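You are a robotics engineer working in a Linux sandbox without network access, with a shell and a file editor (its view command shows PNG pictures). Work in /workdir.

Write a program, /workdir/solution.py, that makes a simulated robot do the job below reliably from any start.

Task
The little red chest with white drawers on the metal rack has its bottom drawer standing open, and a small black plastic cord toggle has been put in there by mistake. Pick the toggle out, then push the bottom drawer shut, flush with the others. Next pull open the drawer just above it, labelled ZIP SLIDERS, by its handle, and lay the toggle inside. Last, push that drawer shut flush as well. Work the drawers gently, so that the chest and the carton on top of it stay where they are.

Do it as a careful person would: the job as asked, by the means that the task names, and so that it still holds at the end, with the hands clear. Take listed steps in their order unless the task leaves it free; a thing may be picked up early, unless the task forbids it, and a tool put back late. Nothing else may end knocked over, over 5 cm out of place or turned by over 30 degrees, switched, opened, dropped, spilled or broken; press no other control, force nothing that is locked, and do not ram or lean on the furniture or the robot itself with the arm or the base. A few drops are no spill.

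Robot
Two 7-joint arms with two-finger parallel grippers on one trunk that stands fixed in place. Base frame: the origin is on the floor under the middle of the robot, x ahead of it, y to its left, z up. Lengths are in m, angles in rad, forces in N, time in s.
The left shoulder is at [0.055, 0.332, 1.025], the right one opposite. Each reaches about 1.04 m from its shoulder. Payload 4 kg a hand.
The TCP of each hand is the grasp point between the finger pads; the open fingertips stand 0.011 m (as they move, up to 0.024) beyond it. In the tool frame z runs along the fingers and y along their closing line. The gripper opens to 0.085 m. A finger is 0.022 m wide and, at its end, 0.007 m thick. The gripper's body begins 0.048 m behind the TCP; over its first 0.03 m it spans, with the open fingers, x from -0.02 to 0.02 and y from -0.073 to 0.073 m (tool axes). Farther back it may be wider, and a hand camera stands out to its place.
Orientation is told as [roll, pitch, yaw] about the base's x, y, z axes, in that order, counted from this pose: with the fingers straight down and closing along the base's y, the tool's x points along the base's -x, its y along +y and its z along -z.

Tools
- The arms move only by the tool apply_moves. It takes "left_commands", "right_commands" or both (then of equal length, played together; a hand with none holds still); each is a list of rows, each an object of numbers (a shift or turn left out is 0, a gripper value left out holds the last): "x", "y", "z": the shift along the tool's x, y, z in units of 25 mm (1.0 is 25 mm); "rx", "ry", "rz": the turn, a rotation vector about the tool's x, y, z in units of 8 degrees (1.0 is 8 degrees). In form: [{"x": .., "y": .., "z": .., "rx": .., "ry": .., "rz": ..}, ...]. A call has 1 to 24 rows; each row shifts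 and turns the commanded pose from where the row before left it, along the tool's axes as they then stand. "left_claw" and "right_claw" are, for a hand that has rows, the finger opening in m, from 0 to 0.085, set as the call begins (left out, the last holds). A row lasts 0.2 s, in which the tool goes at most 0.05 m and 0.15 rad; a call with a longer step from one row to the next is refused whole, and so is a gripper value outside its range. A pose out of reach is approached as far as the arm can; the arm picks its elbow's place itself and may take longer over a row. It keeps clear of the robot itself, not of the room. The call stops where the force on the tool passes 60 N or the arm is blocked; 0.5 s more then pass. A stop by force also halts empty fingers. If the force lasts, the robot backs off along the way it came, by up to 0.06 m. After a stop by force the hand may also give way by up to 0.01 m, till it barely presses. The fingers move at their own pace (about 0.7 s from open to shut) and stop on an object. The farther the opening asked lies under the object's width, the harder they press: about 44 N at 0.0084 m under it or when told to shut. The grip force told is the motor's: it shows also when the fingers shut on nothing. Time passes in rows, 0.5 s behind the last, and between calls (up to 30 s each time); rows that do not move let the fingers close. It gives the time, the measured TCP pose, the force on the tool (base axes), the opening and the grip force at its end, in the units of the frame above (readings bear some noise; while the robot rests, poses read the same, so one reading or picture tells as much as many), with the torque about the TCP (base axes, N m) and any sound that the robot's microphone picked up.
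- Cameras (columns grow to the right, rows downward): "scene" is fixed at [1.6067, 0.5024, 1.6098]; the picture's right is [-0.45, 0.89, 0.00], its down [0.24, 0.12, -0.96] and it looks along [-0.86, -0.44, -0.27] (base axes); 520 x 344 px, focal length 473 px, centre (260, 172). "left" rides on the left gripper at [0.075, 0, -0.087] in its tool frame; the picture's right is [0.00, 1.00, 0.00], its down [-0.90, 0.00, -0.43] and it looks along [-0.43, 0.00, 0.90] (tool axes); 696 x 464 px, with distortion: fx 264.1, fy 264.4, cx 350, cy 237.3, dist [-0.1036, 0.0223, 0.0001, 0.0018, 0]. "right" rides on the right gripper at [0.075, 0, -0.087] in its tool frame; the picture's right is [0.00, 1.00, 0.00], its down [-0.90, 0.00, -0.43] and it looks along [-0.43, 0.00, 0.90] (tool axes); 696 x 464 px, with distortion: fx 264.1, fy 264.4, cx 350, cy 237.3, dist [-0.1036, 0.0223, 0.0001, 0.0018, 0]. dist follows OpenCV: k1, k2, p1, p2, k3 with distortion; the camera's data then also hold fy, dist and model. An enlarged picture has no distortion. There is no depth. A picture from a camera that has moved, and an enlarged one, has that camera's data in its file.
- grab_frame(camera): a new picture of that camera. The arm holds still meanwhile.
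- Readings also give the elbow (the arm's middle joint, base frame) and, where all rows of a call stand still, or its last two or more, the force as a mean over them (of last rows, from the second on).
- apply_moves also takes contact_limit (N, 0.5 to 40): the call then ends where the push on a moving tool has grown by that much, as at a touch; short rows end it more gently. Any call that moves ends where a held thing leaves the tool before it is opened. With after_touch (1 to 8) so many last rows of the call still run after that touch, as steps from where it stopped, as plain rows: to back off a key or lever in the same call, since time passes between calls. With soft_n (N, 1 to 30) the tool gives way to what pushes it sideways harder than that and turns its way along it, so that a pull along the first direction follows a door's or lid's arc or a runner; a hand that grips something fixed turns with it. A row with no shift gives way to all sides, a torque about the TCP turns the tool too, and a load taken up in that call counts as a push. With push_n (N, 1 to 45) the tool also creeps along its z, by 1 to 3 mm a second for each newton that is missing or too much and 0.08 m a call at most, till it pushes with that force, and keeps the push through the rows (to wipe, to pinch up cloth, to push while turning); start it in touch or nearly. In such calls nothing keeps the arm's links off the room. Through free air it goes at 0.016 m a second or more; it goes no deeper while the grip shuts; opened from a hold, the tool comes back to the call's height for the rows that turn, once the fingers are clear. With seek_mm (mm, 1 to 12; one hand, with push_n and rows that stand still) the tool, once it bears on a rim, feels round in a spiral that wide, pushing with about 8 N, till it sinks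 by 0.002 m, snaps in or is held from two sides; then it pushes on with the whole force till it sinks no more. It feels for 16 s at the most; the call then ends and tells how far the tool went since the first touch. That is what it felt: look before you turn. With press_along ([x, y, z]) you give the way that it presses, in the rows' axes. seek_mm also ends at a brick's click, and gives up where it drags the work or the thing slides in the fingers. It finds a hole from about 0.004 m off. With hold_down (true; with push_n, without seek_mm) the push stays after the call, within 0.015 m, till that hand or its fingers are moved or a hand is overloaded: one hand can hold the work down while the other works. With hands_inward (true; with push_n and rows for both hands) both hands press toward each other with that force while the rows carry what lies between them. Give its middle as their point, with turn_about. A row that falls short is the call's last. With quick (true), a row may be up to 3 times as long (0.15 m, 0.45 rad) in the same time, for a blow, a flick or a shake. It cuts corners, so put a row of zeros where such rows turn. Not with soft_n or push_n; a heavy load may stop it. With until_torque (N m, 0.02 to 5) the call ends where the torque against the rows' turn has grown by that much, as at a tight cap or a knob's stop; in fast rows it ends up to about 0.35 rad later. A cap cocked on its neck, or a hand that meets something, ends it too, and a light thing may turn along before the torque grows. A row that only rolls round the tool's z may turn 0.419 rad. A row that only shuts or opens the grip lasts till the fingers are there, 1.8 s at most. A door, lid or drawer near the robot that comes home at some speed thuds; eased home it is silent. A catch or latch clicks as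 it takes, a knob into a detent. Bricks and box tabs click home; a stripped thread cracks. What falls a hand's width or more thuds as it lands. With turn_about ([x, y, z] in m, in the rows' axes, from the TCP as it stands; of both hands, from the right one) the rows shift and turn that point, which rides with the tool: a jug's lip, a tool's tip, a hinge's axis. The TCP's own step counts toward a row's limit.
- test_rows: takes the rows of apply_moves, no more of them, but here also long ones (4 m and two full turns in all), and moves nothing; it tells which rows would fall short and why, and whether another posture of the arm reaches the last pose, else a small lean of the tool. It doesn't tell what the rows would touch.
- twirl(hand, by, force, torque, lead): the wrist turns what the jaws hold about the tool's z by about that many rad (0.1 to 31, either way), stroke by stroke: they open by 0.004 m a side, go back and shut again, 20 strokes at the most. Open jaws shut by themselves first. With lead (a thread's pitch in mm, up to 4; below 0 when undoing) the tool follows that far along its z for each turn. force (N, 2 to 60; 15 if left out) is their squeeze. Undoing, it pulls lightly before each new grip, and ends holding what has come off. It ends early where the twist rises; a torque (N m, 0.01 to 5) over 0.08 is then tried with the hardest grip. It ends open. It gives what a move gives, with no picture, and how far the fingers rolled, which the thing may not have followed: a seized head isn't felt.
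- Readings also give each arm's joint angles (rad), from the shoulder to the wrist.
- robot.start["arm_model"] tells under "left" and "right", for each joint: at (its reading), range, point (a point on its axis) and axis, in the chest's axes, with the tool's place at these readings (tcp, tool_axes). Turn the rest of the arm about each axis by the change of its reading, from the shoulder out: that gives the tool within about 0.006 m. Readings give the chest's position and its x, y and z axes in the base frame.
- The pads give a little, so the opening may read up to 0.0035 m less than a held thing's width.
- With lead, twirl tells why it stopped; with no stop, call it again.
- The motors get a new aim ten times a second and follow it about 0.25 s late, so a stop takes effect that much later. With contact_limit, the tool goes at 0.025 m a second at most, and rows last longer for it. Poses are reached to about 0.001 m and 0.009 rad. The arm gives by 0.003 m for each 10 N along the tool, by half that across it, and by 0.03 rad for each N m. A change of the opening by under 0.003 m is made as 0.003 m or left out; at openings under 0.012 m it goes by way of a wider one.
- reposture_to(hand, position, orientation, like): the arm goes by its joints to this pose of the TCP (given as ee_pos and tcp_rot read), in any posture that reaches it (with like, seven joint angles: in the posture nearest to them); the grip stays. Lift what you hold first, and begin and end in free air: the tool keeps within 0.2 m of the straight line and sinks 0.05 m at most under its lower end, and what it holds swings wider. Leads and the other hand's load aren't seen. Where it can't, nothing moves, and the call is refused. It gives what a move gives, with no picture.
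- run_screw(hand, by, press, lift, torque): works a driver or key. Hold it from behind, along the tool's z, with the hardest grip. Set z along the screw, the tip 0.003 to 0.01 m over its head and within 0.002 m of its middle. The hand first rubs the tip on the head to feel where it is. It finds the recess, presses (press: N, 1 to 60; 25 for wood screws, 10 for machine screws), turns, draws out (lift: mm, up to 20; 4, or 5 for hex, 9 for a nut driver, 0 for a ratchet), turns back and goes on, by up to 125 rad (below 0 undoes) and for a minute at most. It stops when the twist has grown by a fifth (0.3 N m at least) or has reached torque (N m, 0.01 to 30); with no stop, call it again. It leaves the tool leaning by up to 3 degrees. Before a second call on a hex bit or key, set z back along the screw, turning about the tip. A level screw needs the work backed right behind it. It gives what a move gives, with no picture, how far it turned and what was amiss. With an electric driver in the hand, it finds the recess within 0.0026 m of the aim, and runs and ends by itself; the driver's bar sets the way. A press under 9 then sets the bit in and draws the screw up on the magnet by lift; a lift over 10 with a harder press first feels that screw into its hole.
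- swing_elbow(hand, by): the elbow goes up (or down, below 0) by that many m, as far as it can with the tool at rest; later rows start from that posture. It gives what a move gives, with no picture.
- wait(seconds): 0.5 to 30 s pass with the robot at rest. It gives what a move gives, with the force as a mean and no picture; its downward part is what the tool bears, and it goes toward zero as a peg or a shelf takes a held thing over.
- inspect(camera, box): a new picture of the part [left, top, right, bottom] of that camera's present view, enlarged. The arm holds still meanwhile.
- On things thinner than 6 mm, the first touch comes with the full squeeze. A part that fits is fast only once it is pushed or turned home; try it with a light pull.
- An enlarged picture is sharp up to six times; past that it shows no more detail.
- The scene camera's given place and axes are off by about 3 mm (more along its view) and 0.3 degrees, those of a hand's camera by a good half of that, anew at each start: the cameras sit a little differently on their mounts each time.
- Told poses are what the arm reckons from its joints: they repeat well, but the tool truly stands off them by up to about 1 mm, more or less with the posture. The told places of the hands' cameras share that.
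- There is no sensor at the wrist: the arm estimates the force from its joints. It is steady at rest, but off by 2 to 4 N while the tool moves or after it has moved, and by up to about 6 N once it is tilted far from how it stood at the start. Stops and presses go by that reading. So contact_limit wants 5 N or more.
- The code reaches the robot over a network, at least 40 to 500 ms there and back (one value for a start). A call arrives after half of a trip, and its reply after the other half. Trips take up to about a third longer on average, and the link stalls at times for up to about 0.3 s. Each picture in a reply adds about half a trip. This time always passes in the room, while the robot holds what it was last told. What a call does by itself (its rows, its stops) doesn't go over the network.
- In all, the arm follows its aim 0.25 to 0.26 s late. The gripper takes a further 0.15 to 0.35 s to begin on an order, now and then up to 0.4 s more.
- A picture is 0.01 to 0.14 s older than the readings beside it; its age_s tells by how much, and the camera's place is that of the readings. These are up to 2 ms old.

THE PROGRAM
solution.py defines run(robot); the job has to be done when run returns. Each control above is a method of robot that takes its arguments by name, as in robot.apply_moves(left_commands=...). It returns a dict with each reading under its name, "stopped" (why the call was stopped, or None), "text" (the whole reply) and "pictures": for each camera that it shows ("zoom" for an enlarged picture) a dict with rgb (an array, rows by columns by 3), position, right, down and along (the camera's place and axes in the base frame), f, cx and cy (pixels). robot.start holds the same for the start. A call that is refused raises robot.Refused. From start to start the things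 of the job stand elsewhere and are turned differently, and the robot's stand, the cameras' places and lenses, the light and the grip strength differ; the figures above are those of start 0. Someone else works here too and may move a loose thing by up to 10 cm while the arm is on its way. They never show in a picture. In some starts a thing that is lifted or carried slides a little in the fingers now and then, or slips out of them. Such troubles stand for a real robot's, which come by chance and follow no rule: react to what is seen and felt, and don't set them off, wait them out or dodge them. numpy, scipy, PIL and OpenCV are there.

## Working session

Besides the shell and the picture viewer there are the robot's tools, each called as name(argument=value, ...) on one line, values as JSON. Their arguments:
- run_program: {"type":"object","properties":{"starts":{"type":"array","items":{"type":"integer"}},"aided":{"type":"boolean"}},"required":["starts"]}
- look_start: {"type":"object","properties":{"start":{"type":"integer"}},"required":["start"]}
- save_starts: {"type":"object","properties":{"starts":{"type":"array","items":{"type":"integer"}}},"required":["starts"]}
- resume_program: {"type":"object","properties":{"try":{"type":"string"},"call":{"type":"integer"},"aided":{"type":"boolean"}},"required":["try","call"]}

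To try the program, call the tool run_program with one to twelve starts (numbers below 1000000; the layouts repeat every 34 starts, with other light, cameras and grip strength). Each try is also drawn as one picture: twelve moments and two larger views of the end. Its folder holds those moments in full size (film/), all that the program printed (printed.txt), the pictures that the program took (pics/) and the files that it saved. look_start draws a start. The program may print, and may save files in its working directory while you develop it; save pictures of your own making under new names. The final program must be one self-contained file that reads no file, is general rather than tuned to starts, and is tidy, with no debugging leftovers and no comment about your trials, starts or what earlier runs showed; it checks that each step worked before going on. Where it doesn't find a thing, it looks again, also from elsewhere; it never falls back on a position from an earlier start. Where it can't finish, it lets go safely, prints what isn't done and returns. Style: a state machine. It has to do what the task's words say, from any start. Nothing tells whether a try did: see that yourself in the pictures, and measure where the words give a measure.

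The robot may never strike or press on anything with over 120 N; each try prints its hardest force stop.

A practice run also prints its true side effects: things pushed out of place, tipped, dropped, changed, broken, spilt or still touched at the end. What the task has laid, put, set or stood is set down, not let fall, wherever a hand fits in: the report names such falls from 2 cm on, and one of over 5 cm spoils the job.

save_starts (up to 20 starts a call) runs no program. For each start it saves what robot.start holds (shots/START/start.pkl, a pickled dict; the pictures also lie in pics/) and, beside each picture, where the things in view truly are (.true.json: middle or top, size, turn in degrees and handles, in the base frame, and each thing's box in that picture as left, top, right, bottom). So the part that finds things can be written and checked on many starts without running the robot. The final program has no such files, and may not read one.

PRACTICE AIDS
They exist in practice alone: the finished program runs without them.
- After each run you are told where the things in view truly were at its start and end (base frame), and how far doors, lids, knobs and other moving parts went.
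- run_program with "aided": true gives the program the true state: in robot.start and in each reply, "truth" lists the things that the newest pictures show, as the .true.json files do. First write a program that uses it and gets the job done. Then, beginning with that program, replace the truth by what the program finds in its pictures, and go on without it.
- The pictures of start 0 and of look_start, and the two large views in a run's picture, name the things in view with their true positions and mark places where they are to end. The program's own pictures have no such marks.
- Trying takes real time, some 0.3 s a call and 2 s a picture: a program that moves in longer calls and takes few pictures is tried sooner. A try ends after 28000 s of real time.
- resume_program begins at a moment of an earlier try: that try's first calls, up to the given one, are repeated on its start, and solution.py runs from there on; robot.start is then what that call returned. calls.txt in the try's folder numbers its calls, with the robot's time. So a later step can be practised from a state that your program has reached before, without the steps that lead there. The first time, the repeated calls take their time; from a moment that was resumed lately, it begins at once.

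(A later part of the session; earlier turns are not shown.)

```bash
cd /workdir; wc -l src/*; cat dev/build.sh; cat src/10_head* src/70_job*
```

```text
  130 src/10_head.py
   63 src/20_pic.py
   53 src/25_edges.py
   72 src/30_chest.py
   79 src/35_measure.py
   53 src/40_toggle.py
   30 src/45_table.py
  283 src/50_arm.py
  122 src/55_motion.py
   52 src/57_eye.py
  179 src/60_plans.py
  331 src/70_job.py
 1447 total
#!/bin/bash
# build.sh [extra files]: concatenates src (+ extras) into solution.py
cd /workdir && cat src/*.py "$@" > solution.py && python -m py_compile solution.py
"""Move the cord toggle from the open bottom drawer of the red chest to the drawer above it.

The right hand does the work.  It needs empty fingers for the handle, so the toggle
rests on the wooden table while the drawers are changed over.  The chest slides under
less force than the arm can feel, so every push and pull is measured in pictures.

Chest frame: the origin is the middle of the chest's foot, u runs along its front,
v out of its front, z up.  Lengths are in m, angles in rad unless they say degrees.
"""
import contextlib
import functools
import itertools
from collections import Counter, namedtuple

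import cv2
import numpy as np
from scipy.ndimage import distance_transform_edt
from scipy.optimize import least_squares
from scipy.spatial.transform import Rotation

# The chest and its drawers.
HALF_WIDTH, FRONT, HEIGHT = 0.104, 0.085, 0.240
RAIL, PITCH = 0.008, 0.058                  # the red frame's bars; from drawer to drawer
INNER_HALF_WIDTH, WALL = 0.091, 0.003
FLOOR_Z, RIM_Z = 0.013, 0.053               # heights in the bottom drawer
TAB_Z, TAB_HALF_WIDTH, TAB_DEPTH, TAB_THICKNESS = 0.021, 0.016, 0.022, 0.006
LABEL_Z = 0.039                             # the middle of a label's lettering
DRAWER_DEPTH, TRAVEL = 0.16, 0.128
BOTTOM, SLIDERS = 0, 1
SHELF_HEIGHT = 1.08                         # nominal; the close pictures correct it
TABLE_HEIGHT = 0.75                         # nominal; a touch corrects it

# The toggle is a small, slightly tapered barrel.
TOGGLE_RADIUS, TOGGLE_LENGTH = 0.006, 0.022
TOGGLE_PROFILE = ((-0.011, 0.0046), (-0.0098, 0.0058), (0.0098, 0.0045), (0.011, 0.0033))  # x, radius

# The gripper.
OPEN, EMPTY = 0.085, 0.004                  # openings: the widest; under this it holds nothing
TAB_OPENING = 0.026
PAD_HALF_WIDTH, PAD_THICKNESS, PAD_LENGTH = 0.011, 0.007, 0.0375
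HAND_DOWN = np.diag([-1.0, 1.0, -1.0])
UP = np.array([0.0, 0.0, 1.0])


class GiveUp(Exception):
    """The job cannot be carried on."""


# ---------------------------------------------------------------- geometry

def unit(vector):
    vector = np.asarray(vector, float)
    return vector / np.linalg.norm(vector, axis=-1, keepdims=True)


def turn(axis, angle):
    return Rotation.from_euler(axis, angle).as_matrix()


def grid(*axes):
    """All combinations of the given values, one to a row."""
    return np.stack(np.meshgrid(*axes, indexing="ij"), -1).reshape(-1, len(axes)).astype(float)


def outline(corners, spacing):
    """Points along the line through the given corners."""
    corners = np.asarray(corners, float)
    return np.vstack([np.linspace(a, b, int(np.linalg.norm(b - a) / spacing) + 2)
                      for a, b in zip(corners, corners[1:])])


class Pose(namedtuple("Pose", "position axes")):
    """A place and its axes (as columns); it also serves as a frame for other things."""

    @classmethod
    def level(cls, x, y, z, yaw):
        return cls(np.array([x, y, z], float), turn("z", yaw))

    @property
    def yaw(self):
        return np.arctan2(self.axes[1, 0], self.axes[0, 0])

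    def to_base(self, points):
        return np.asarray(points, float) @ self.axes.T + self.position

    def to_local(self, points):
        return (np.asarray(points, float) - self.position) @ self.axes

    def carry(self, pose):
        """A pose given in this frame, told in the base frame."""
        return Pose(self.to_base(pose.position), self.axes @ pose.axes)

    def inverse(self):
        return Pose(-self.position @ self.axes, self.axes.T)

    def shifted(self, shift):
        return Pose(self.position + shift, self.axes)

    def backed(self, distance):
        """This pose of the hand, drawn back along its fingers."""
        return self.shifted(-distance * self.axes[:, 2])

    def towards(self, other, share):
        spin = Rotation.from_matrix(self.axes.T @ other.axes).as_rotvec()
        return Pose(self.position + share * (other.position - self.position),
                    self.axes @ Rotation.from_rotvec(share * spin).as_matrix())

    def apart(self, other):
        """The distance and the angle to another pose."""
        return (np.linalg.norm(other.position - self.position),
                Rotation.from_matrix(self.axes.T @ other.axes).magnitude())


def hand_axes(tilt, yaw=0.0, roll=0.0, lean=0.0):
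    """Tool axes from angles in degrees.

    The fingers rise by `tilt` from straight down toward -v, with the camera on top;
    `yaw` swings them toward +u, `roll` turns the hand about them, and `lean` tips
    the closing line out of level.
    """
    upright = np.array([[0.0, -1.0, 0.0], [-1.0, 0.0, 0.0], [0.0, 0.0, -1.0]])
    angles = np.radians([yaw, tilt, lean, roll])
    return (turn("z", angles[0]) @ upright @ turn("y", angles[1])
            @ turn("x", angles[2]) @ turn("z", angles[3]))


def fingertip(opening):
    """How far the fingertips stand beyond the TCP; they swing on 57.5 mm links."""
    return np.sqrt(0.0575 ** 2 - (opening / 2 - 0.0055) ** 2) - 0.033



# ---------------------------------------------------------------- the job

NAMES = {BOTTOM: "bottom drawer", SLIDERS: "ZIP SLIDERS drawer"}
DRAWER, TABLE = "drawer", "table"
PULLED = TRAVEL - 0.01
FLUSH = 0.0008


class Job:
    """The state machine.  Each state does one step, checks it and gives the next state."""

    def __init__(self, robot):
        self.hand, self.idle = Arm(robot, "right"), Arm(robot, "left")
        self.eye, self.idle_eye = Eye(self.hand), Eye(self.idle)
        self.start_pictures = [Picture(robot.start["pictures"][side]) for side in ("left", "right")]
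        self.chest = None
        self.table = None                   # a level frame on the table's top, at the toggle's spot
        self.level, self.out = BOTTOM, TRAVEL       # the drawer in work, and how far it is out
        self.site = DRAWER                  # where the toggle was last
        self.toggle = None                  # its frame when it was last seen
        self.plan = self.path = None        # the grasp or drag in work, and its way down
        self.tried = []                     # the poses of earlier plans
        self.held = None                    # the toggle's frame in the hand's, while it is held
        self.to_do = ["take the toggle out", "shut the bottom drawer", "open the ZIP SLIDERS drawer",
                      "lay the toggle in it", "shut the ZIP SLIDERS drawer"]

    # -- what the states share

    @property
    def room(self):
        if self.chest is None:
            return UNSEEN_SIDE
        table = Room((self.table, [((-0.6, 0.6), (-0.6, 0.3), (-1.0, -0.03))]))
        return chest_room(self.chest, self.hand.model.shoulder, self.level, self.out) + table

    @property
    def ground(self):
        """A level frame on the present site, in the middle of the part that is within reach."""
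        if self.site == TABLE:
            return self.table
        return self.chest.carry(Pose.level(0.0, FRONT + self.out / 2, self.level * PITCH + FLOOR_Z, 0.0))

    @property
    def holding(self):
        return self.held is not None and self.hand.opening > EMPTY

    def done(self, step):
        self.to_do = [other for other in self.to_do if other != step]

    def views(self, frame, spots, targets):
        """Pictures of the targets from one spot after another, as far as the arm gets there."""
        for spot in spots:
            if self.hand.enter_any(viewing_poses(frame, spot, targets, self.hand, self.room), self.room):
                yield self.eye.look()

    def measure_drawer(self, doubt):
        """Look where the chest now stands and how far the drawer in work is out."""
        face, height = FRONT + self.out, self.level * PITCH + LABEL_Z
        targets = [(-0.06, face, height - 0.02), (0.06, face, height - 0.02),
                   (-0.09, FRONT, 0.17), (0.09, FRONT, 0.17)]
        spots = [(u, face + v, height + z) for u, v, z in (
            (-0.07, 0.2, 0.14), (-0.14, 0.2, 0.13), (0.03, 0.2, 0.14), (-0.1, 0.27, 0.17), (0.1, 0.22, 0.14))]
        levels = range(self.level + 1, 4)
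        for picture in self.views(self.chest, spots, targets):
            chest, _ = fit_chest(picture, self.chest, levels, 0.012, 0.2)
            if chest.apart(self.chest)[1] < 0.045:      # the front tells the yaw no better than this
                chest = Pose(chest.to_base((0, FRONT, 0)) - FRONT * self.chest.axes[:, 1], self.chest.axes)
            chest, share = fit_chest(picture, chest, levels, 0.002, 0.0001)
            if share < 0.65:
                continue
            self.chest = chest
            label = self.eye.zoom(picture, chest.to_base((0, face, height)), 0.035 + doubt)
            out = drawer_out(label, chest, self.level, self.out, doubt)
            if out is None:
                out = drawer_out(picture, chest, self.level, TRAVEL / 2, TRAVEL / 2 + 0.003)
            if out is not None:
                self.out = out
                return
        raise GiveUp(f"cannot see how far the {NAMES[self.level]} is out")

    def spot_toggle(self):
        """Look for the toggle at the present site, from several sides; True if it is found."""
        if self.site == TABLE:
            us = vs = (-0.2, 0.2)
            targets = grid([-0.1, 0.1], [-0.1, 0.1], [0.0])
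            spots = [(0.0, 0.08, 0.3), (0.0, 0.16, 0.32), (0.12, 0.14, 0.36), (-0.1, 0.2, 0.4)]
        else:
            face = self.out / 2
            us, vs = (-0.088, 0.089), (face - DRAWER_DEPTH, face - 0.007)
            targets = grid([-0.085, 0.085], [-face, face - 0.01], [0.0])
            spots = [(-0.02, face, 0.2), (-0.05, face + 0.03, 0.22), (0.03, face + 0.07, 0.15),
                     (-0.06, face + 0.07, 0.15), (0.05, face - 0.03, 0.2), (-0.06, face - 0.03, 0.2)]
        for picture in self.views(self.ground, spots, targets):
            if self.site == DRAWER:
                self.chest = fit_rim(picture, self.chest, self.level, self.out)
            places = [place for place in dark_spots(picture, self.ground, us, vs)
                      if not self.room.hides(place + 0.004 * UP, picture.camera.position)]
            for place in places[:4]:
                self.toggle = fit_toggle(self.eye.zoom(picture, place, 0.045), place)
                if self.toggle is not None:
                    return True
        return False

    def ways_down(self, pose, opening):
        return ways_down(pose, opening, self.room, self.hand.model, 0.11 if self.site == TABLE else 0.05)

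    def rise(self, path):
        """Leave the ground for free air, backward along a way down."""
        far, near, _ = path
        self.hand.glide(near, step=0.005)
        self.hand.glide(far, step=0.012)

    def touch_table(self, pose):
        """Sink past a pose until the hand touches the table; gives how much higher that was."""
        self.hand.glide(pose.shifted(0.025 * UP), step=0.012)
        if self.hand.glide(pose.shifted(-0.03 * UP), step=0.002, contact_limit=8):
            raise GiveUp("the table was not felt where it showed")
        return self.hand.pose.position[2] - pose.position[2]

    def plans(self):
        """Firm grasps of the toggle first, then drags to where there is more room, then other grasps."""
        grasps = toggle_grasps(self.toggle, self.room, self.hand.model)
        yield from [grasp for grasp in grasps if grasp.firm][:20]
        if self.site == DRAWER:
            yield from toggle_drags(self.toggle, self.ground.position, self.room, self.hand.model)[:30]
        yield from [grasp for grasp in grasps if not grasp.firm][:20]

    def set_down(self):
        """Carry the toggle to the present site and let go of it there, unless it slips on the way."""
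        opening = round(self.hand.opening + 0.01, 3)
        offsets = np.zeros((1, 3)) if self.site == TABLE else grid([-0.04, 0, 0.04], [-0.024, -0.012, 0, 0.012], [0])
        poses = resting_poses(self.ground, offsets, self.held, opening, self.room, self.hand.model)
        path = self.hand.enter_any((path for pose in poses for path in self.ways_down(pose, opening)[:2]), self.room)
        if path is None:
            raise GiveUp(f"the arm finds no way to the {self.site}")
        if self.holding:
            _, near, pose = path
            if self.site == TABLE:
                self.table = self.table.shifted(self.touch_table(pose) * UP)
            elif self.hand.glide(near, step=0.005, contact_limit=10):
                self.hand.glide(pose.shifted(0.0015 * UP), step=0.002, contact_limit=7)
            self.hand.set_fingers(opening)
            self.rise([step.shifted(max(self.hand.pose.position[2] - pose.position[2], 0.0) * UP)
                       if self.site == TABLE else step for step in path])
        self.held = None

    # -- the states

    def find_table(self):
        pictures, shoulder = self.start_pictures, self.hand.model.shoulder
        spot = free_table_spot(pictures, shoulder)
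        for angle in (0.3, -0.6, -0.3):
            if spot is None:
                self.idle.swing(angle)
                pictures.append(self.idle_eye.look())
                spot = free_table_spot(pictures, shoulder)
        if spot is None:
            raise GiveUp("no free place for the toggle was found")
        away = spot - shoulder
        self.table = Pose.level(*spot, np.arctan2(away[1], away[0]) + np.pi / 2)
        return self.make_room

    def make_room(self):
        model = self.idle.model
        aside = Pose(model.shoulder + (0.1, 0.31, 0.2), turn("z", 1.25) @ HAND_DOWN)
        posture = model.posture_for([aside], WORK_SPACE, self.idle.joints)
        self.idle.travel(posture, self.hand.model.as_room(self.hand.joints))
        self.hand.model.body += model.as_room(self.idle.joints)
        self.hand.swing(0.55)
        return self.find_chest

    def find_chest(self):
        shoulder = self.hand.model.shoulder
        for x, y, bearing in ((0.39, 0.2, -85), (0.45, 0.22, -55), (0.42, 0.17, -120), (0.3, 0.2, -20)):
            frame = Pose.level(shoulder[0] + x, shoulder[1] + y, SHELF_HEIGHT, np.radians(bearing + 90))
            for picture in self.views(frame, [(0.0, 0.0, 0.26)], grid([-0.3, 0.3], [-0.4], [0.02, 0.28])):
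                places = places_within_reach(picture, shoulder)
                if len(places):
                    guess, _ = search_chest(picture, places, 0.02)
                    front = self.eye.zoom(picture, guess.to_base((0, FRONT, HEIGHT / 2)), 0.17)
                    chest, share = fit_chest(front, guess, range(1, 4), 0.015, 0.3)
                    if share > 0.6:
                        self.chest = chest
                        return self.look_at_chest
        raise GiveUp("the red chest was not found")

    def look_at_chest(self):
        self.measure_drawer(0.015)
        return self.find_toggle

    def find_toggle(self):
        self.hand.set_fingers(OPEN)
        for self.site in (self.site, TABLE if self.site == DRAWER else DRAWER):
            if self.spot_toggle():
                break
        else:
            raise GiveUp("the toggle is neither in the open drawer nor on the table")
        if (self.level, self.site) == (BOTTOM, TABLE):
            self.done("take the toggle out")
            return self.shut_drawer
        if (self.level, self.site) == (SLIDERS, DRAWER):
            self.done("lay the toggle in it")
            return self.shut_drawer
        return self.reach_for_toggle

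    def reach_for_toggle(self):
        for plan in self.plans():
            if any(np.all(np.less(plan.pose.apart(pose), (0.006, 0.25))) for pose in self.tried):
                continue
            paths = self.ways_down(plan.pose, plan.opening)[:3]
            if paths and abs(self.hand.opening - plan.opening) > 0.0015:
                self.hand.set_fingers(plan.opening)
            self.plan, self.path = plan, self.hand.enter_any(paths, self.room)
            if self.path:
                self.tried.append(plan.pose)
                if self.hand.glide(self.path[1], step=0.005, contact_limit=10):
                    return self.drag_toggle if isinstance(plan, Drag) else self.take_toggle
                self.hand.glide(self.path[0], step=0.012)
                return self.look_at_chest
        raise GiveUp("the fingers cannot get at the toggle")

    def drag_toggle(self):
        """Draw the toggle from a place too tight for the open fingers toward the drawer's middle."""
        start, end = self.plan.pose, self.plan.pose.shifted(self.plan.stroke)
        if self.hand.glide(start.shifted(0.0015 * UP), step=0.003, contact_limit=7):
            self.hand.press_down(0.0065)
            self.hand.drive(self.plan.stroke, step=0.002)
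            self.hand.glide(self.hand.pose.shifted(0.003 * UP), step=0.001)
            self.path = next((path for path in self.ways_down(end, 0.0)
                              if self.hand.model.can_follow(self.hand.joints, path[::-1], self.room)), self.path)
        self.rise(self.path)
        return self.look_at_chest

    def take_toggle(self):
        pose = self.plan.pose
        if self.site == TABLE:
            lift = (self.touch_table(pose) + 0.002) * UP
            pose, self.toggle = pose.shifted(lift), self.toggle.shifted(lift)
            self.path = [step.shifted(lift) for step in self.path]
        if self.hand.glide(pose, step=0.003, contact_limit=7):
            self.hand.set_fingers(0.0)
            self.held = self.hand.pose.inverse().carry(self.toggle)
        self.rise(self.path)
        if self.holding:
            return self.lay_toggle
        self.held = None
        return self.find_toggle

    def lay_toggle(self):
        """Lay the toggle on the table, or in the ZIP SLIDERS drawer once that is open."""
        self.site = TABLE if self.level == BOTTOM else DRAWER
        self.set_down()
        return self.find_toggle

    def shut_drawer(self):
        self.hand.set_fingers(0.0)
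        self.measure_drawer(0.012)
        outward = self.chest.axes[:, 1]
        when_shut = chest_room(self.chest, self.hand.model.shoulder, self.level)
        path = self.hand.enter_any(pushing_paths(self.chest, self.level, self.out, when_shut, self.hand.model),
                                   self.room)
        if path is None:
            raise GiveUp(f"the arm finds no way to push the {NAMES[self.level]}")
        touch = path[1].shifted(self.out * outward)     # where the fingertips meet the drawer
        for _ in range(6):
            gap = self.out
            if gap < FLUSH:
                break
            stroke = gap - 0.005 if gap > 0.009 else gap + 0.0015
            if not self.hand.enter([touch.shifted(0.025 * outward), touch.shifted(-stroke * outward)], self.room):
                raise GiveUp(f"the arm finds no way to push the {NAMES[self.level]}")
            self.hand.glide(touch.shifted(0.003 * outward), step=0.005)
            self.hand.drive(((touch.position - self.hand.pose.position) @ outward - stroke) * outward,
                            step=0.005 if stroke > 0.011 else 0.0006)
            moved = (self.hand.pose.position - touch.position) @ outward
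            touch, self.out = touch.shifted(moved * outward), max(gap + moved, 0.0)
            self.hand.glide(touch.shifted(0.04 * outward), step=0.015)
            self.measure_drawer(0.008)
            if 0.6 * gap < self.out < 0.002:
                break
        if self.out > 0.002:
            raise GiveUp(f"the {NAMES[self.level]} stays {1000 * self.out:.0f} mm open")
        self.done(f"shut the {NAMES[self.level]}")
        if self.level == SLIDERS:
            return None
        self.level, self.out = SLIDERS, 0.0
        return self.open_drawer

    def open_drawer(self):
        self.hand.set_fingers(TAB_OPENING)
        paths = pulling_paths(self.chest, self.level, self.out, PULLED, self.room, self.hand.model)
        path = self.hand.enter_any(paths, self.room)
        if path is None:
            raise GiveUp("the arm finds no way to the handle")
        before, grip, pulled, _ = path
        if self.hand.glide(grip, step=0.005, contact_limit=10):
            self.hand.set_fingers(0.0)
            if 0.002 < self.hand.opening < TAB_THICKNESS + 0.003:
                self.hand.drive(pulled.position - grip.position, step=0.005)
                self.out += (self.hand.pose.position - grip.position) @ self.chest.axes[:, 1]
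            self.hand.set_fingers(TAB_OPENING)
        self.hand.glide(self.hand.pose.shifted(before.position - grip.position), step=0.012)
        self.measure_drawer(0.012)
        if self.out < PULLED - 0.012:
            return self.open_drawer
        self.done("open the ZIP SLIDERS drawer")
        return self.find_toggle

    def let_go(self):
        """After giving up: set the toggle down, if it is held, wherever the arm can."""
        for self.site in (TABLE, DRAWER):
            if self.holding:
                with contextlib.suppress(GiveUp, self.hand.robot.Refused):
                    self.set_down()


def run(robot):
    job = Job(robot)
    state, visits = job.find_table, Counter()
    try:
        while state is not None:
            visits[state.__name__] += 1
            if visits[state.__name__] > 20:
                raise GiveUp(f"no headway in the step {state.__name__}")
            state = state()
        print("Done: the toggle lies in the ZIP SLIDERS drawer, and both drawers are shut.")
    except (GiveUp, robot.Refused) as reason:
        job.let_go()
        print(f"Stopped: {reason}. Not done: {'; '.join(job.to_do)}.")
```

```bash
cd /workdir; cat src/50_arm* src/55_motion*
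```

```text
# ---------------------------------------------------------------- the room and the arm's shape

def slab(corners, half_widths, spacing):
    """Points on a part of the hand: a (y, z) outline with its half width along x."""
    rim = outline(np.column_stack([np.broadcast_to(half_widths, len(corners)), corners]), spacing)
    return np.vstack([rim, rim * [-1, 1, 1], rim[::2] * [0, 1, 1]])


@functools.lru_cache(maxsize=None)
def finger_points(opening):
    """Points on the outside of both fingers and their links, in the tool frame."""
    gap, tip = opening / 2, fingertip(opening)
    back = gap + PAD_THICKNESS
    finger = np.vstack([
        slab([(gap, tip - PAD_LENGTH), (gap, tip), (back, tip), (back, tip - PAD_LENGTH)],
             PAD_HALF_WIDTH, 0.004),
        slab([(gap + 0.012, tip - 0.006), (gap + 0.0135, tip - 0.011), (gap + 0.0135, tip - 0.036)], 0.0075, 0.004),
        slab([(gap + 0.003, tip - 0.037), (gap + 0.015, tip - 0.037), (gap + 0.030, tip - 0.046),
              (0.062 + 0.08 * opening, -0.062 - 0.25 * opening), (0.06 + 0.08 * opening, -0.068 - 0.25 * opening),
              (0.041, -0.087), (0.036, -0.1)], 0.0135, 0.004),
        slab([(gap + 0.002, tip - 0.04), (0.006, -0.07), (0.008, -0.082), (0.02, -0.082), (0.019, -0.07),
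              (gap + 0.013, tip - 0.044)], [0.0135, 0.0195, 0.0195, 0.0195, 0.0195, 0.0135], 0.005),
        slab([(0.0, -0.048), (0.02, -0.05), (0.041, -0.08)], 0.0135, 0.008)])
    return np.unique(np.vstack([finger, finger * [1, -1, 1]]).round(4), axis=0)


@functools.lru_cache(maxsize=None)
def hand_balls(opening):
    """The whole hand as balls in the tool frame: their middles and their radii."""
    boxes = [((0.062, 0.099), (-0.014, 0.014), (-0.114, -0.08), 0.012),      # hand camera
             ((0.035, 0.079), (-0.049, 0.049), (-0.164, -0.125), 0.012),     # wrist module
             ((-0.053, -0.03), (-0.016, 0.016), (-0.12, -0.083), 0.007)]     # connector
    ring = np.radians(np.arange(0, 360, 15))
    parts = [(finger_points(opening), 0.0),
             (np.column_stack([0.029 * np.cos(ring), 0.029 * np.sin(ring), np.full(len(ring), -0.111)]), 0.01),
             (grid([0], [0], np.arange(-0.12, -0.18, -0.01) - 0.005), 0.039),
             (grid([0], [0], np.arange(-0.19, -0.23, -0.01)), 0.044)]
    for *box, radius in boxes:
        inset = 0.57 * radius
        parts.append((grid(*[np.linspace(low + inset, high - inset, int((high - low) / (2 * inset)) + 1)
                             for low, high in box]), radius))
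    return (np.vstack([points for points, _ in parts]),
            np.concatenate([np.full(len(points), radius) for points, radius in parts]))


class Room:
    """Obstacles, as groups of boxes that each stand square in some frame."""

    def __init__(self, *groups):
        self.groups = [(frame, np.array(boxes, float)) for frame, boxes in groups]

    def __add__(self, other):
        return Room(*self.groups, *other.groups)

    def distance(self, points):
        """From each point to the nearest obstacle; below 0 inside of one."""
        nearest = np.full(np.shape(points)[:-1], np.inf)
        for frame, boxes in self.groups:
            x, y, z = (np.maximum(low - along[..., None], along[..., None] - high) for along, (low, high)
                       in zip(np.moveaxis(frame.to_local(points), -1, 0), boxes.transpose(1, 2, 0)))
            outside = np.sqrt(np.maximum(x, 0) ** 2 + np.maximum(y, 0) ** 2 + np.maximum(z, 0) ** 2)
            inside = np.minimum(np.maximum(np.maximum(x, y), z), 0)
            nearest = np.minimum(nearest, (outside + inside).min(axis=-1))
        return nearest

    def hand_clearance(self, pose, opening):
        middles, radii = hand_balls(round(opening, 3))
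        return (self.distance(pose.to_base(middles)) - radii).min()

    def clearances_at(self, places, axes, opening, enough):
        """The hand's clearances, up to `enough`, in one attitude at several nearby places."""
        middles, radii = hand_balls(round(opening, 3))
        middles, centre = middles @ axes.T, places.mean(axis=0)
        near = self.distance(middles + centre) - radii < enough + np.linalg.norm(places - centre, axis=1).max()
        return (self.distance(middles[near] + places[:, None]) - radii[near]).min(axis=1, initial=enough)

    def clearances(self, first, last, opening):
        """The hand's clearances along a straight move."""
        distance, angle = first.apart(last)
        shares = np.linspace(0, 1, int(max(distance / 0.008, angle / 0.06)) + 2)
        return np.array([self.hand_clearance(first.towards(last, share), opening) for share in shares])

    def hides(self, point, camera):
        return self.distance(np.linspace(point, camera, 150)).min() < 0


BASE = Pose(np.zeros(3), np.eye(3))
ANY = (-3.0, 3.0)
MAST = Room((BASE, [((-0.08, -0.01), (-0.035, 0.035), (0.0, 1.7)),
                    ((-0.1, 0.06), (-0.09, 0.07), (1.48, 1.7))]))
LOW_THINGS = Room((BASE, [(ANY, ANY, (-1.0, 0.88))]))                        # table, chairs
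WORK_SPACE = Room((BASE, [((0.15, 3.0), (-3.0, 0.36), ANY)]))                  # of the right arm
UNSEEN_SIDE = Room((BASE, [(ANY, (-3.0, -0.42), ANY), ((0.15, 3.0), (-3.0, -0.28), (0.0, 1.14))]))


def chest_room(chest, shoulder, level=None, out=0.0):
    """The chest with one drawer standing `out`, and all the space that its rack may take.

    The open drawer's floor is left out, since the fingers have to come down to it.
    """
    rack = np.clip(chest.to_local(shoulder)[1] - 0.10, 0.10, 0.18)
    outer, face = INNER_HALF_WIDTH + WALL, FRONT + out
    boxes = [((-3.0, -0.15), (-3.0, rack), ANY),                  # posts and the next bay
             ((-3.0, -HALF_WIDTH), (-3.0, 0.10), ANY),
             ((-3.0, -outer), (-3.0, FRONT), ANY),
             ((outer, 3.0), (-3.0, FRONT), ANY),
             (ANY, (-3.0, rack), (-3.0, 0.0)),                    # the shelf and all below it
             (ANY, (-3.0, rack), (0.415, 3.0))]                   # the shelf above
    if level is None:
        boxes.append((ANY, (-3.0, FRONT), ANY))
    else:
        walls = (level * PITCH + RAIL, level * PITCH + RIM_Z)
        boxes += [(ANY, (-3.0, FRONT), ((level + 1) * PITCH, 3.0)),
                  (ANY, (-3.0, FRONT), (-3.0, level * PITCH)),
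                  (ANY, (-3.0, face - DRAWER_DEPTH), ANY),
                  ((-outer, -INNER_HALF_WIDTH), (-3.0, face), walls),
                  ((INNER_HALF_WIDTH, outer), (-3.0, face), walls),
                  ((-outer, outer), (face - WALL, face), walls)]
    for k in range(4):
        root, middle = (face if k == level else FRONT), k * PITCH + TAB_Z
        boxes.append(((-TAB_HALF_WIDTH, TAB_HALF_WIDTH), (root, root + TAB_DEPTH),
                      (middle - TAB_THICKNESS / 2, middle + TAB_THICKNESS / 2)))
    return Room((chest, boxes))


class Kinematics:
    """One arm's joints, built from the model that the robot gives at the start."""

    LINK_RADIUS = 0.05
    SWINGS = np.radians(np.arange(-60, 121, 7.5))   # of the elbow, round the line to the wrist

    def __init__(self, start, side):
        model = start["arm_model"][side]
        trunk = Pose(np.array(start["chest position"]), np.array(start["chest axes"]).T)
        self.rest = np.array(model["at"])
        self.low, self.high = np.array(model["range"]).T
        self.points = trunk.to_base(model["point"])
        self.axes = unit(model["axis"] @ trunk.axes.T)
        tool_axes = Rotation.from_matrix(trunk.axes @ np.array(model["tool_axes"]).T).as_matrix()
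        self.tool = Pose(trunk.to_base(model["tcp"]), tool_axes)
        self.shoulder = np.append(self.points[0, :2], self.points[1, 2])
        self.upper_arm, self.forearm = np.linalg.norm(np.diff(self.points[1::2], axis=0), axis=1)
        self.hand_length = np.linalg.norm(self.tool.position - self.points[5])
        self.upright_tool, _, upright_axes = self.forward(np.zeros(7))
        self.senses = np.sign(upright_axes.sum(axis=1))
        self.body = MAST                            # the rest of the robot

    def forward(self, joints):
        """The tool's pose, and each joint's point and axis."""
        spins = Rotation.from_rotvec(self.axes * (joints - self.rest)[:, None]).as_matrix()
        rotation, shift = np.eye(3), np.zeros(3)
        points, axes = np.empty((7, 3)), np.empty((7, 3))
        for i in range(7):
            points[i], axes[i] = rotation @ self.points[i] + shift, rotation @ self.axes[i]
            rotation = rotation @ spins[i]
            shift = points[i] - rotation @ self.points[i]
        return Pose(shift, rotation).carry(self.tool), points, axes

    def solve(self, pose, joints):
        """The joint angles near the given ones that reach the pose, or None."""
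        for _ in range(30):
            now, points, axes = self.forward(joints)
            error = np.append(pose.position - now.position,
                              0.3 * cv2.Rodrigues(pose.axes @ now.axes.T)[0])
            if error @ error < 1e-7:
                return joints
            jacobian = np.hstack([np.cross(axes, now.position - points), 0.3 * axes])
            step = jacobian @ np.linalg.solve(jacobian.T @ jacobian + 1e-4 * np.eye(6), error)
            joints = np.clip(joints + step * min(1.0, 0.5 / abs(step).max()),
                             self.low + 0.05, self.high - 0.05)
        return None

    def as_room(self, joints):
        """The arm in this posture, as an obstacle."""
        pose, points, _ = self.forward(joints)
        links = [(points[0], points[3], 0.06), (points[3], points[5], 0.06), (points[5], pose.position, 0.09)]
        return Room((BASE, [np.column_stack([np.minimum(a, b) - pad, np.maximum(a, b) + pad])
                            for a, b, pad in links]))

    def spine_clearance(self, elbow, wrist, pointing, room):
        upper = np.linspace((self.shoulder + elbow) / 2, elbow, 4)
        spine = [upper, np.linspace(elbow, wrist, 8), np.linspace(wrist, wrist + 0.08 * pointing, 3)]
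        return room.distance(np.concatenate(spine)).min(axis=0) - self.LINK_RADIUS

    def link_clearance(self, joints, room):
        pose, points, _ = self.forward(joints)
        return self.spine_clearance(points[3], points[5], pose.axes[:, 2], room)

    def clearance(self, joints, opening, room):
        return min(self.link_clearance(joints, room), room.hand_clearance(self.forward(joints)[0], opening))

    def slack(self, joints):
        return np.minimum(joints - self.low, self.high - joints).min(axis=-1)

    def elbow_choices(self, poses, room):
        """For each pose and swing: the elbow, the wrist and the ease, from 0 (none) to 1."""
        pointing = np.array([pose.axes[:, 2] for pose in poses])[:, None]
        wrist = np.array([pose.position for pose in poses])[:, None] - self.hand_length * pointing
        span = np.linalg.norm(wrist - self.shoulder, axis=2, keepdims=True)
        line = (wrist - self.shoulder) / span
        side = unit(np.cross(UP, line))
        along = (self.upper_arm ** 2 - self.forearm ** 2 + span ** 2) / (2 * span)
        radius = np.sqrt(np.maximum(self.upper_arm ** 2 - along ** 2, 1e-6))
        elbow = self.shoulder + along * line + radius * (
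            np.cos(self.SWINGS)[:, None] * np.cross(line, side) + np.sin(self.SWINGS)[:, None] * side)
        wrist = np.broadcast_to(wrist, elbow.shape)
        bend = np.arccos(np.clip((unit(wrist - elbow) * pointing).sum(axis=2), -1, 1))
        stretch = self.upper_arm + self.forearm - span[..., 0]
        margins = [(self.spine_clearance(elbow, wrist, pointing, room + self.body) - 0.012) / 0.05,
                   (self.high[5] - 0.08 - bend) / 0.3, (bend - 0.25) / 0.35,
                   (stretch - 0.01) / 0.04, (span[..., 0] - 0.27) / 0.06,
                   np.maximum((1.35 - self.SWINGS) / 0.25,     # the robot shuns a low elbow near its midline
                              (-0.05 - elbow[..., 1]) / 0.03)]
        return elbow, wrist, np.clip(functools.reduce(np.minimum, margins), 0, 1)

    def rough_postures(self, elbow, wrist, pose):
        """The four sets of joint angles that put the elbow and the hand about there."""
        upper, fore = unit(elbow - self.shoulder), unit(wrist - elbow)
        hinge = unit(np.cross(upper, fore))
        upper_axes, fore_axes = (np.column_stack([np.cross(hinge, z), hinge, z]) for z in (upper, fore))
        triples = Rotation.from_matrix(
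            [upper_axes, fore_axes.T @ pose.axes @ self.upright_tool.axes.T]).as_euler("ZYZ")
        shoulders, wrists = ([t, t * [1, -1, 1] + [np.pi, 0, np.pi]] for t in triples)
        angles = np.array([[*s, np.arccos(upper @ fore), *w] for s in shoulders for w in wrists])
        return (angles * self.senses + np.pi) % (2 * np.pi) - np.pi

    def follow(self, joints, poses):
        """The postures along straight moves through the poses, or None where they fail."""
        track = [joints]
        for first, second in zip(poses, poses[1:]):
            distance, angle = first.apart(second)
            for share in np.linspace(0, 1, int(max(distance / 0.04, angle / 0.15)) + 2)[1:]:
                track.append(self.solve(first.towards(second, share), track[-1]))
                if track[-1] is None:
                    return None
        return track

    def can_follow(self, joints, poses, room):
        track = self.follow(joints, poses)
        return track is not None and min(self.link_clearance(q, room + self.body) for q in track) > 0.01

    def posture_for(self, poses, room, now):
        """A good posture at the first pose from which straight moves reach the others, or None."""
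        elbow, wrist, ease = self.elbow_choices(poses, room)
        ease = ease.min(axis=0)
        ranked = [(0.15 * np.linalg.norm(joints - now) - ease[k] + 2 * max(0.45 - self.slack(joints), 0),
                   joints)
                  for k in np.flatnonzero(ease)
                  for joints in self.rough_postures(elbow[0, k], wrist[0, k], poses[0])]
        for _, seed in sorted(ranked, key=lambda entry: entry[0])[:12]:
            joints = self.solve(poses[0], seed)
            if joints is not None and self.can_follow(joints, poses, room):
                return joints
        return None

    @staticmethod
    def stations(*corners):
        """Postures at short steps along a line of them; none in between has a straight wrist."""
        steps = np.vstack([corners[0]] + [np.linspace(a, b, int(abs(b - a).max() / 0.6) + 2)[1:]
                                          for a, b in zip(corners, corners[1:])])
        steps[1:-1, 5] = np.copysign(np.maximum(abs(steps[1:-1, 5]), 0.38), steps[1:-1, 5])
        return steps

    def route(self, first, last, opening, room):
        """Postures that lead from one to another through free air, or None."""
        room = room + self.body + LOW_THINGS
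        ends = [self.clearance(q, opening, room) for q in (first, last)]

        def free(joints):
            needed = [clear - 0.002 + 0.02 * abs(joints - end).max() for clear, end in zip(ends, (first, last))]
            return self.clearance(joints, opening, room) > min(0.03, *needed)

        random = np.random.default_rng(0)
        vias = (first + random.uniform(0, 1, (400, 1)) * (last - first)
                + random.normal(size=(400, 7)) * np.linspace(0.1, 0.7, 400)[:, None])
        for via in [[], *np.clip(vias, self.low + 0.15, self.high - 0.15)[:, None]]:
            steps = self.stations(first, *via, last)
            if all(map(free, steps)) and all(free(joints) for a, b in zip(steps, steps[1:])
                                             for joints in np.linspace(a, b, int(abs(b - a).max() / 0.04) + 2)):
                return steps[1:]
        return None


class Arm:
    """Moves one arm and keeps its latest readings."""

    def __init__(self, robot, side):
        self.robot, self.side = robot, side
        self.model = Kinematics(robot.start, side)
        self.reading = robot.start

    def read(self, name):
        return np.array(self.reading[f"{self.side}_{name}"])

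    @property
    def pose(self):
        return Pose(self.read("ee_pos"), turn("xyz", self.read("tcp_rot")) @ HAND_DOWN)

    @property
    def joints(self):
        return self.read("joint angles")

    @property
    def opening(self):
        return float(self.read("grip_width"))

    @property
    def lost_load(self):
        """Whether the last move ended only because something slipped from the fingers."""
        return "left the tool" in str(self.reading["stopped"])

    def play(self, rows, **options):
        self.reading = self.robot.apply_moves(**{f"{self.side}_commands": rows}, **options)

    def set_fingers(self, opening):
        self.play([{"x": 0.0}] * 3, **{f"{self.side}_claw": float(opening)})

    def rows_to(self, target, step):
        start = self.pose
        distance, angle = start.apart(target)
        poses = [start.towards(target, share)
                 for share in np.linspace(0, 1, int(max(distance / step, angle / 0.12)) + 2)]
        rows = []
        for before, after in zip(poses, poses[1:]):
            move = before.inverse().carry(after)
            spin = Rotation.from_matrix(move.axes).as_rotvec(degrees=True)
            rows.append(dict(zip(("x", "y", "z", "rx", "ry", "rz"),
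                                 map(float, (*move.position / 0.025, *spin / 8)))))
        return rows

    def glide(self, target, step=0.03, **options):
        """Move straight to a pose, `step` to a row; False if the arm met something on the way."""
        for _ in range(2):
            rows = self.rows_to(target, step)
            for first in range(0, len(rows), 24):
                self.play(rows[first:first + 24], **options)
                if self.reading["stopped"]:
                    break
            if not self.lost_load:
                break
        return not self.reading["stopped"]

    def drive(self, shift, step):
        """Move by a shift against a load, making up for the arm's give along it."""
        goal, way = self.pose.position + shift, unit(shift)
        for _ in range(4):
            left = (goal - self.pose.position) @ way
            if left < 0.0004 or not self.glide(self.pose.shifted(left * way), min(step, left / 3), contact_limit=15):
                return

    def press_down(self, most):
        """Sink a millimetre at a time until the arm gives a little: a press of a few newtons."""
        top = self.pose.position[2]
        for sunk in np.arange(0.001, most, 0.001):
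            self.glide(self.pose.shifted(-0.001 * UP))
            if self.pose.position[2] - (top - sunk) > 0.0012:
                return

    def bend_to(self, joints):
        """Go by the joints to a nearby posture; False if the arm doesn't take it."""
        pose = self.model.forward(joints)[0]
        try:
            self.reading = self.robot.reposture_to(
                hand=self.side, position=pose.position.tolist(), like=joints.tolist(),
                orientation=Rotation.from_matrix(pose.axes @ HAND_DOWN).as_euler("xyz").tolist())
        except self.robot.Refused:
            return False
        if self.lost_load:
            return self.bend_to(joints)
        if self.reading["stopped"]:
            raise GiveUp(f"the {self.side} arm was stopped ({self.reading['stopped']})")
        return abs(self.joints - joints).max() < 0.3

    def travel(self, posture, room):
        """Go to a posture through free air; False if there is no way or the arm leaves it."""
        route = None if posture is None else self.model.route(self.joints, posture, self.opening, room)
        return route is not None and all(map(self.bend_to, route))

    def enter(self, path, room):
        """Go to a path's first pose, in a posture from which the others follow; False if it can't."""
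        for _ in range(3):
            here = self.pose
            distance, angle = here.apart(path[0])
            if distance < 0.3 and angle < 1.0 and self.model.can_follow(self.joints, [here, *path], room):
                gaps = room.clearances(here, path[0], self.opening)
                if gaps.min() >= min(0.02, gaps[0], gaps[-1]) - 0.002:
                    self.glide(path[0])
                    if self.pose.apart(path[0])[0] < 0.007:
                        return True
            before = self.joints
            if self.travel(self.model.posture_for(path, room, before), room):
                return True
            if np.array_equal(self.joints, before):
                break
        return False

    def enter_any(self, paths, room):
        """Enter the first of the paths that the arm can follow, and give it; or None."""
        return next((path for path in itertools.islice(paths, 12) if self.enter(path, room)), None)

    def swing(self, angle):
        """Swing the whole arm about the upright axis of its first joint."""
        self.bend_to(self.joints + np.eye(7)[0] * self.model.senses[0] * angle)
```

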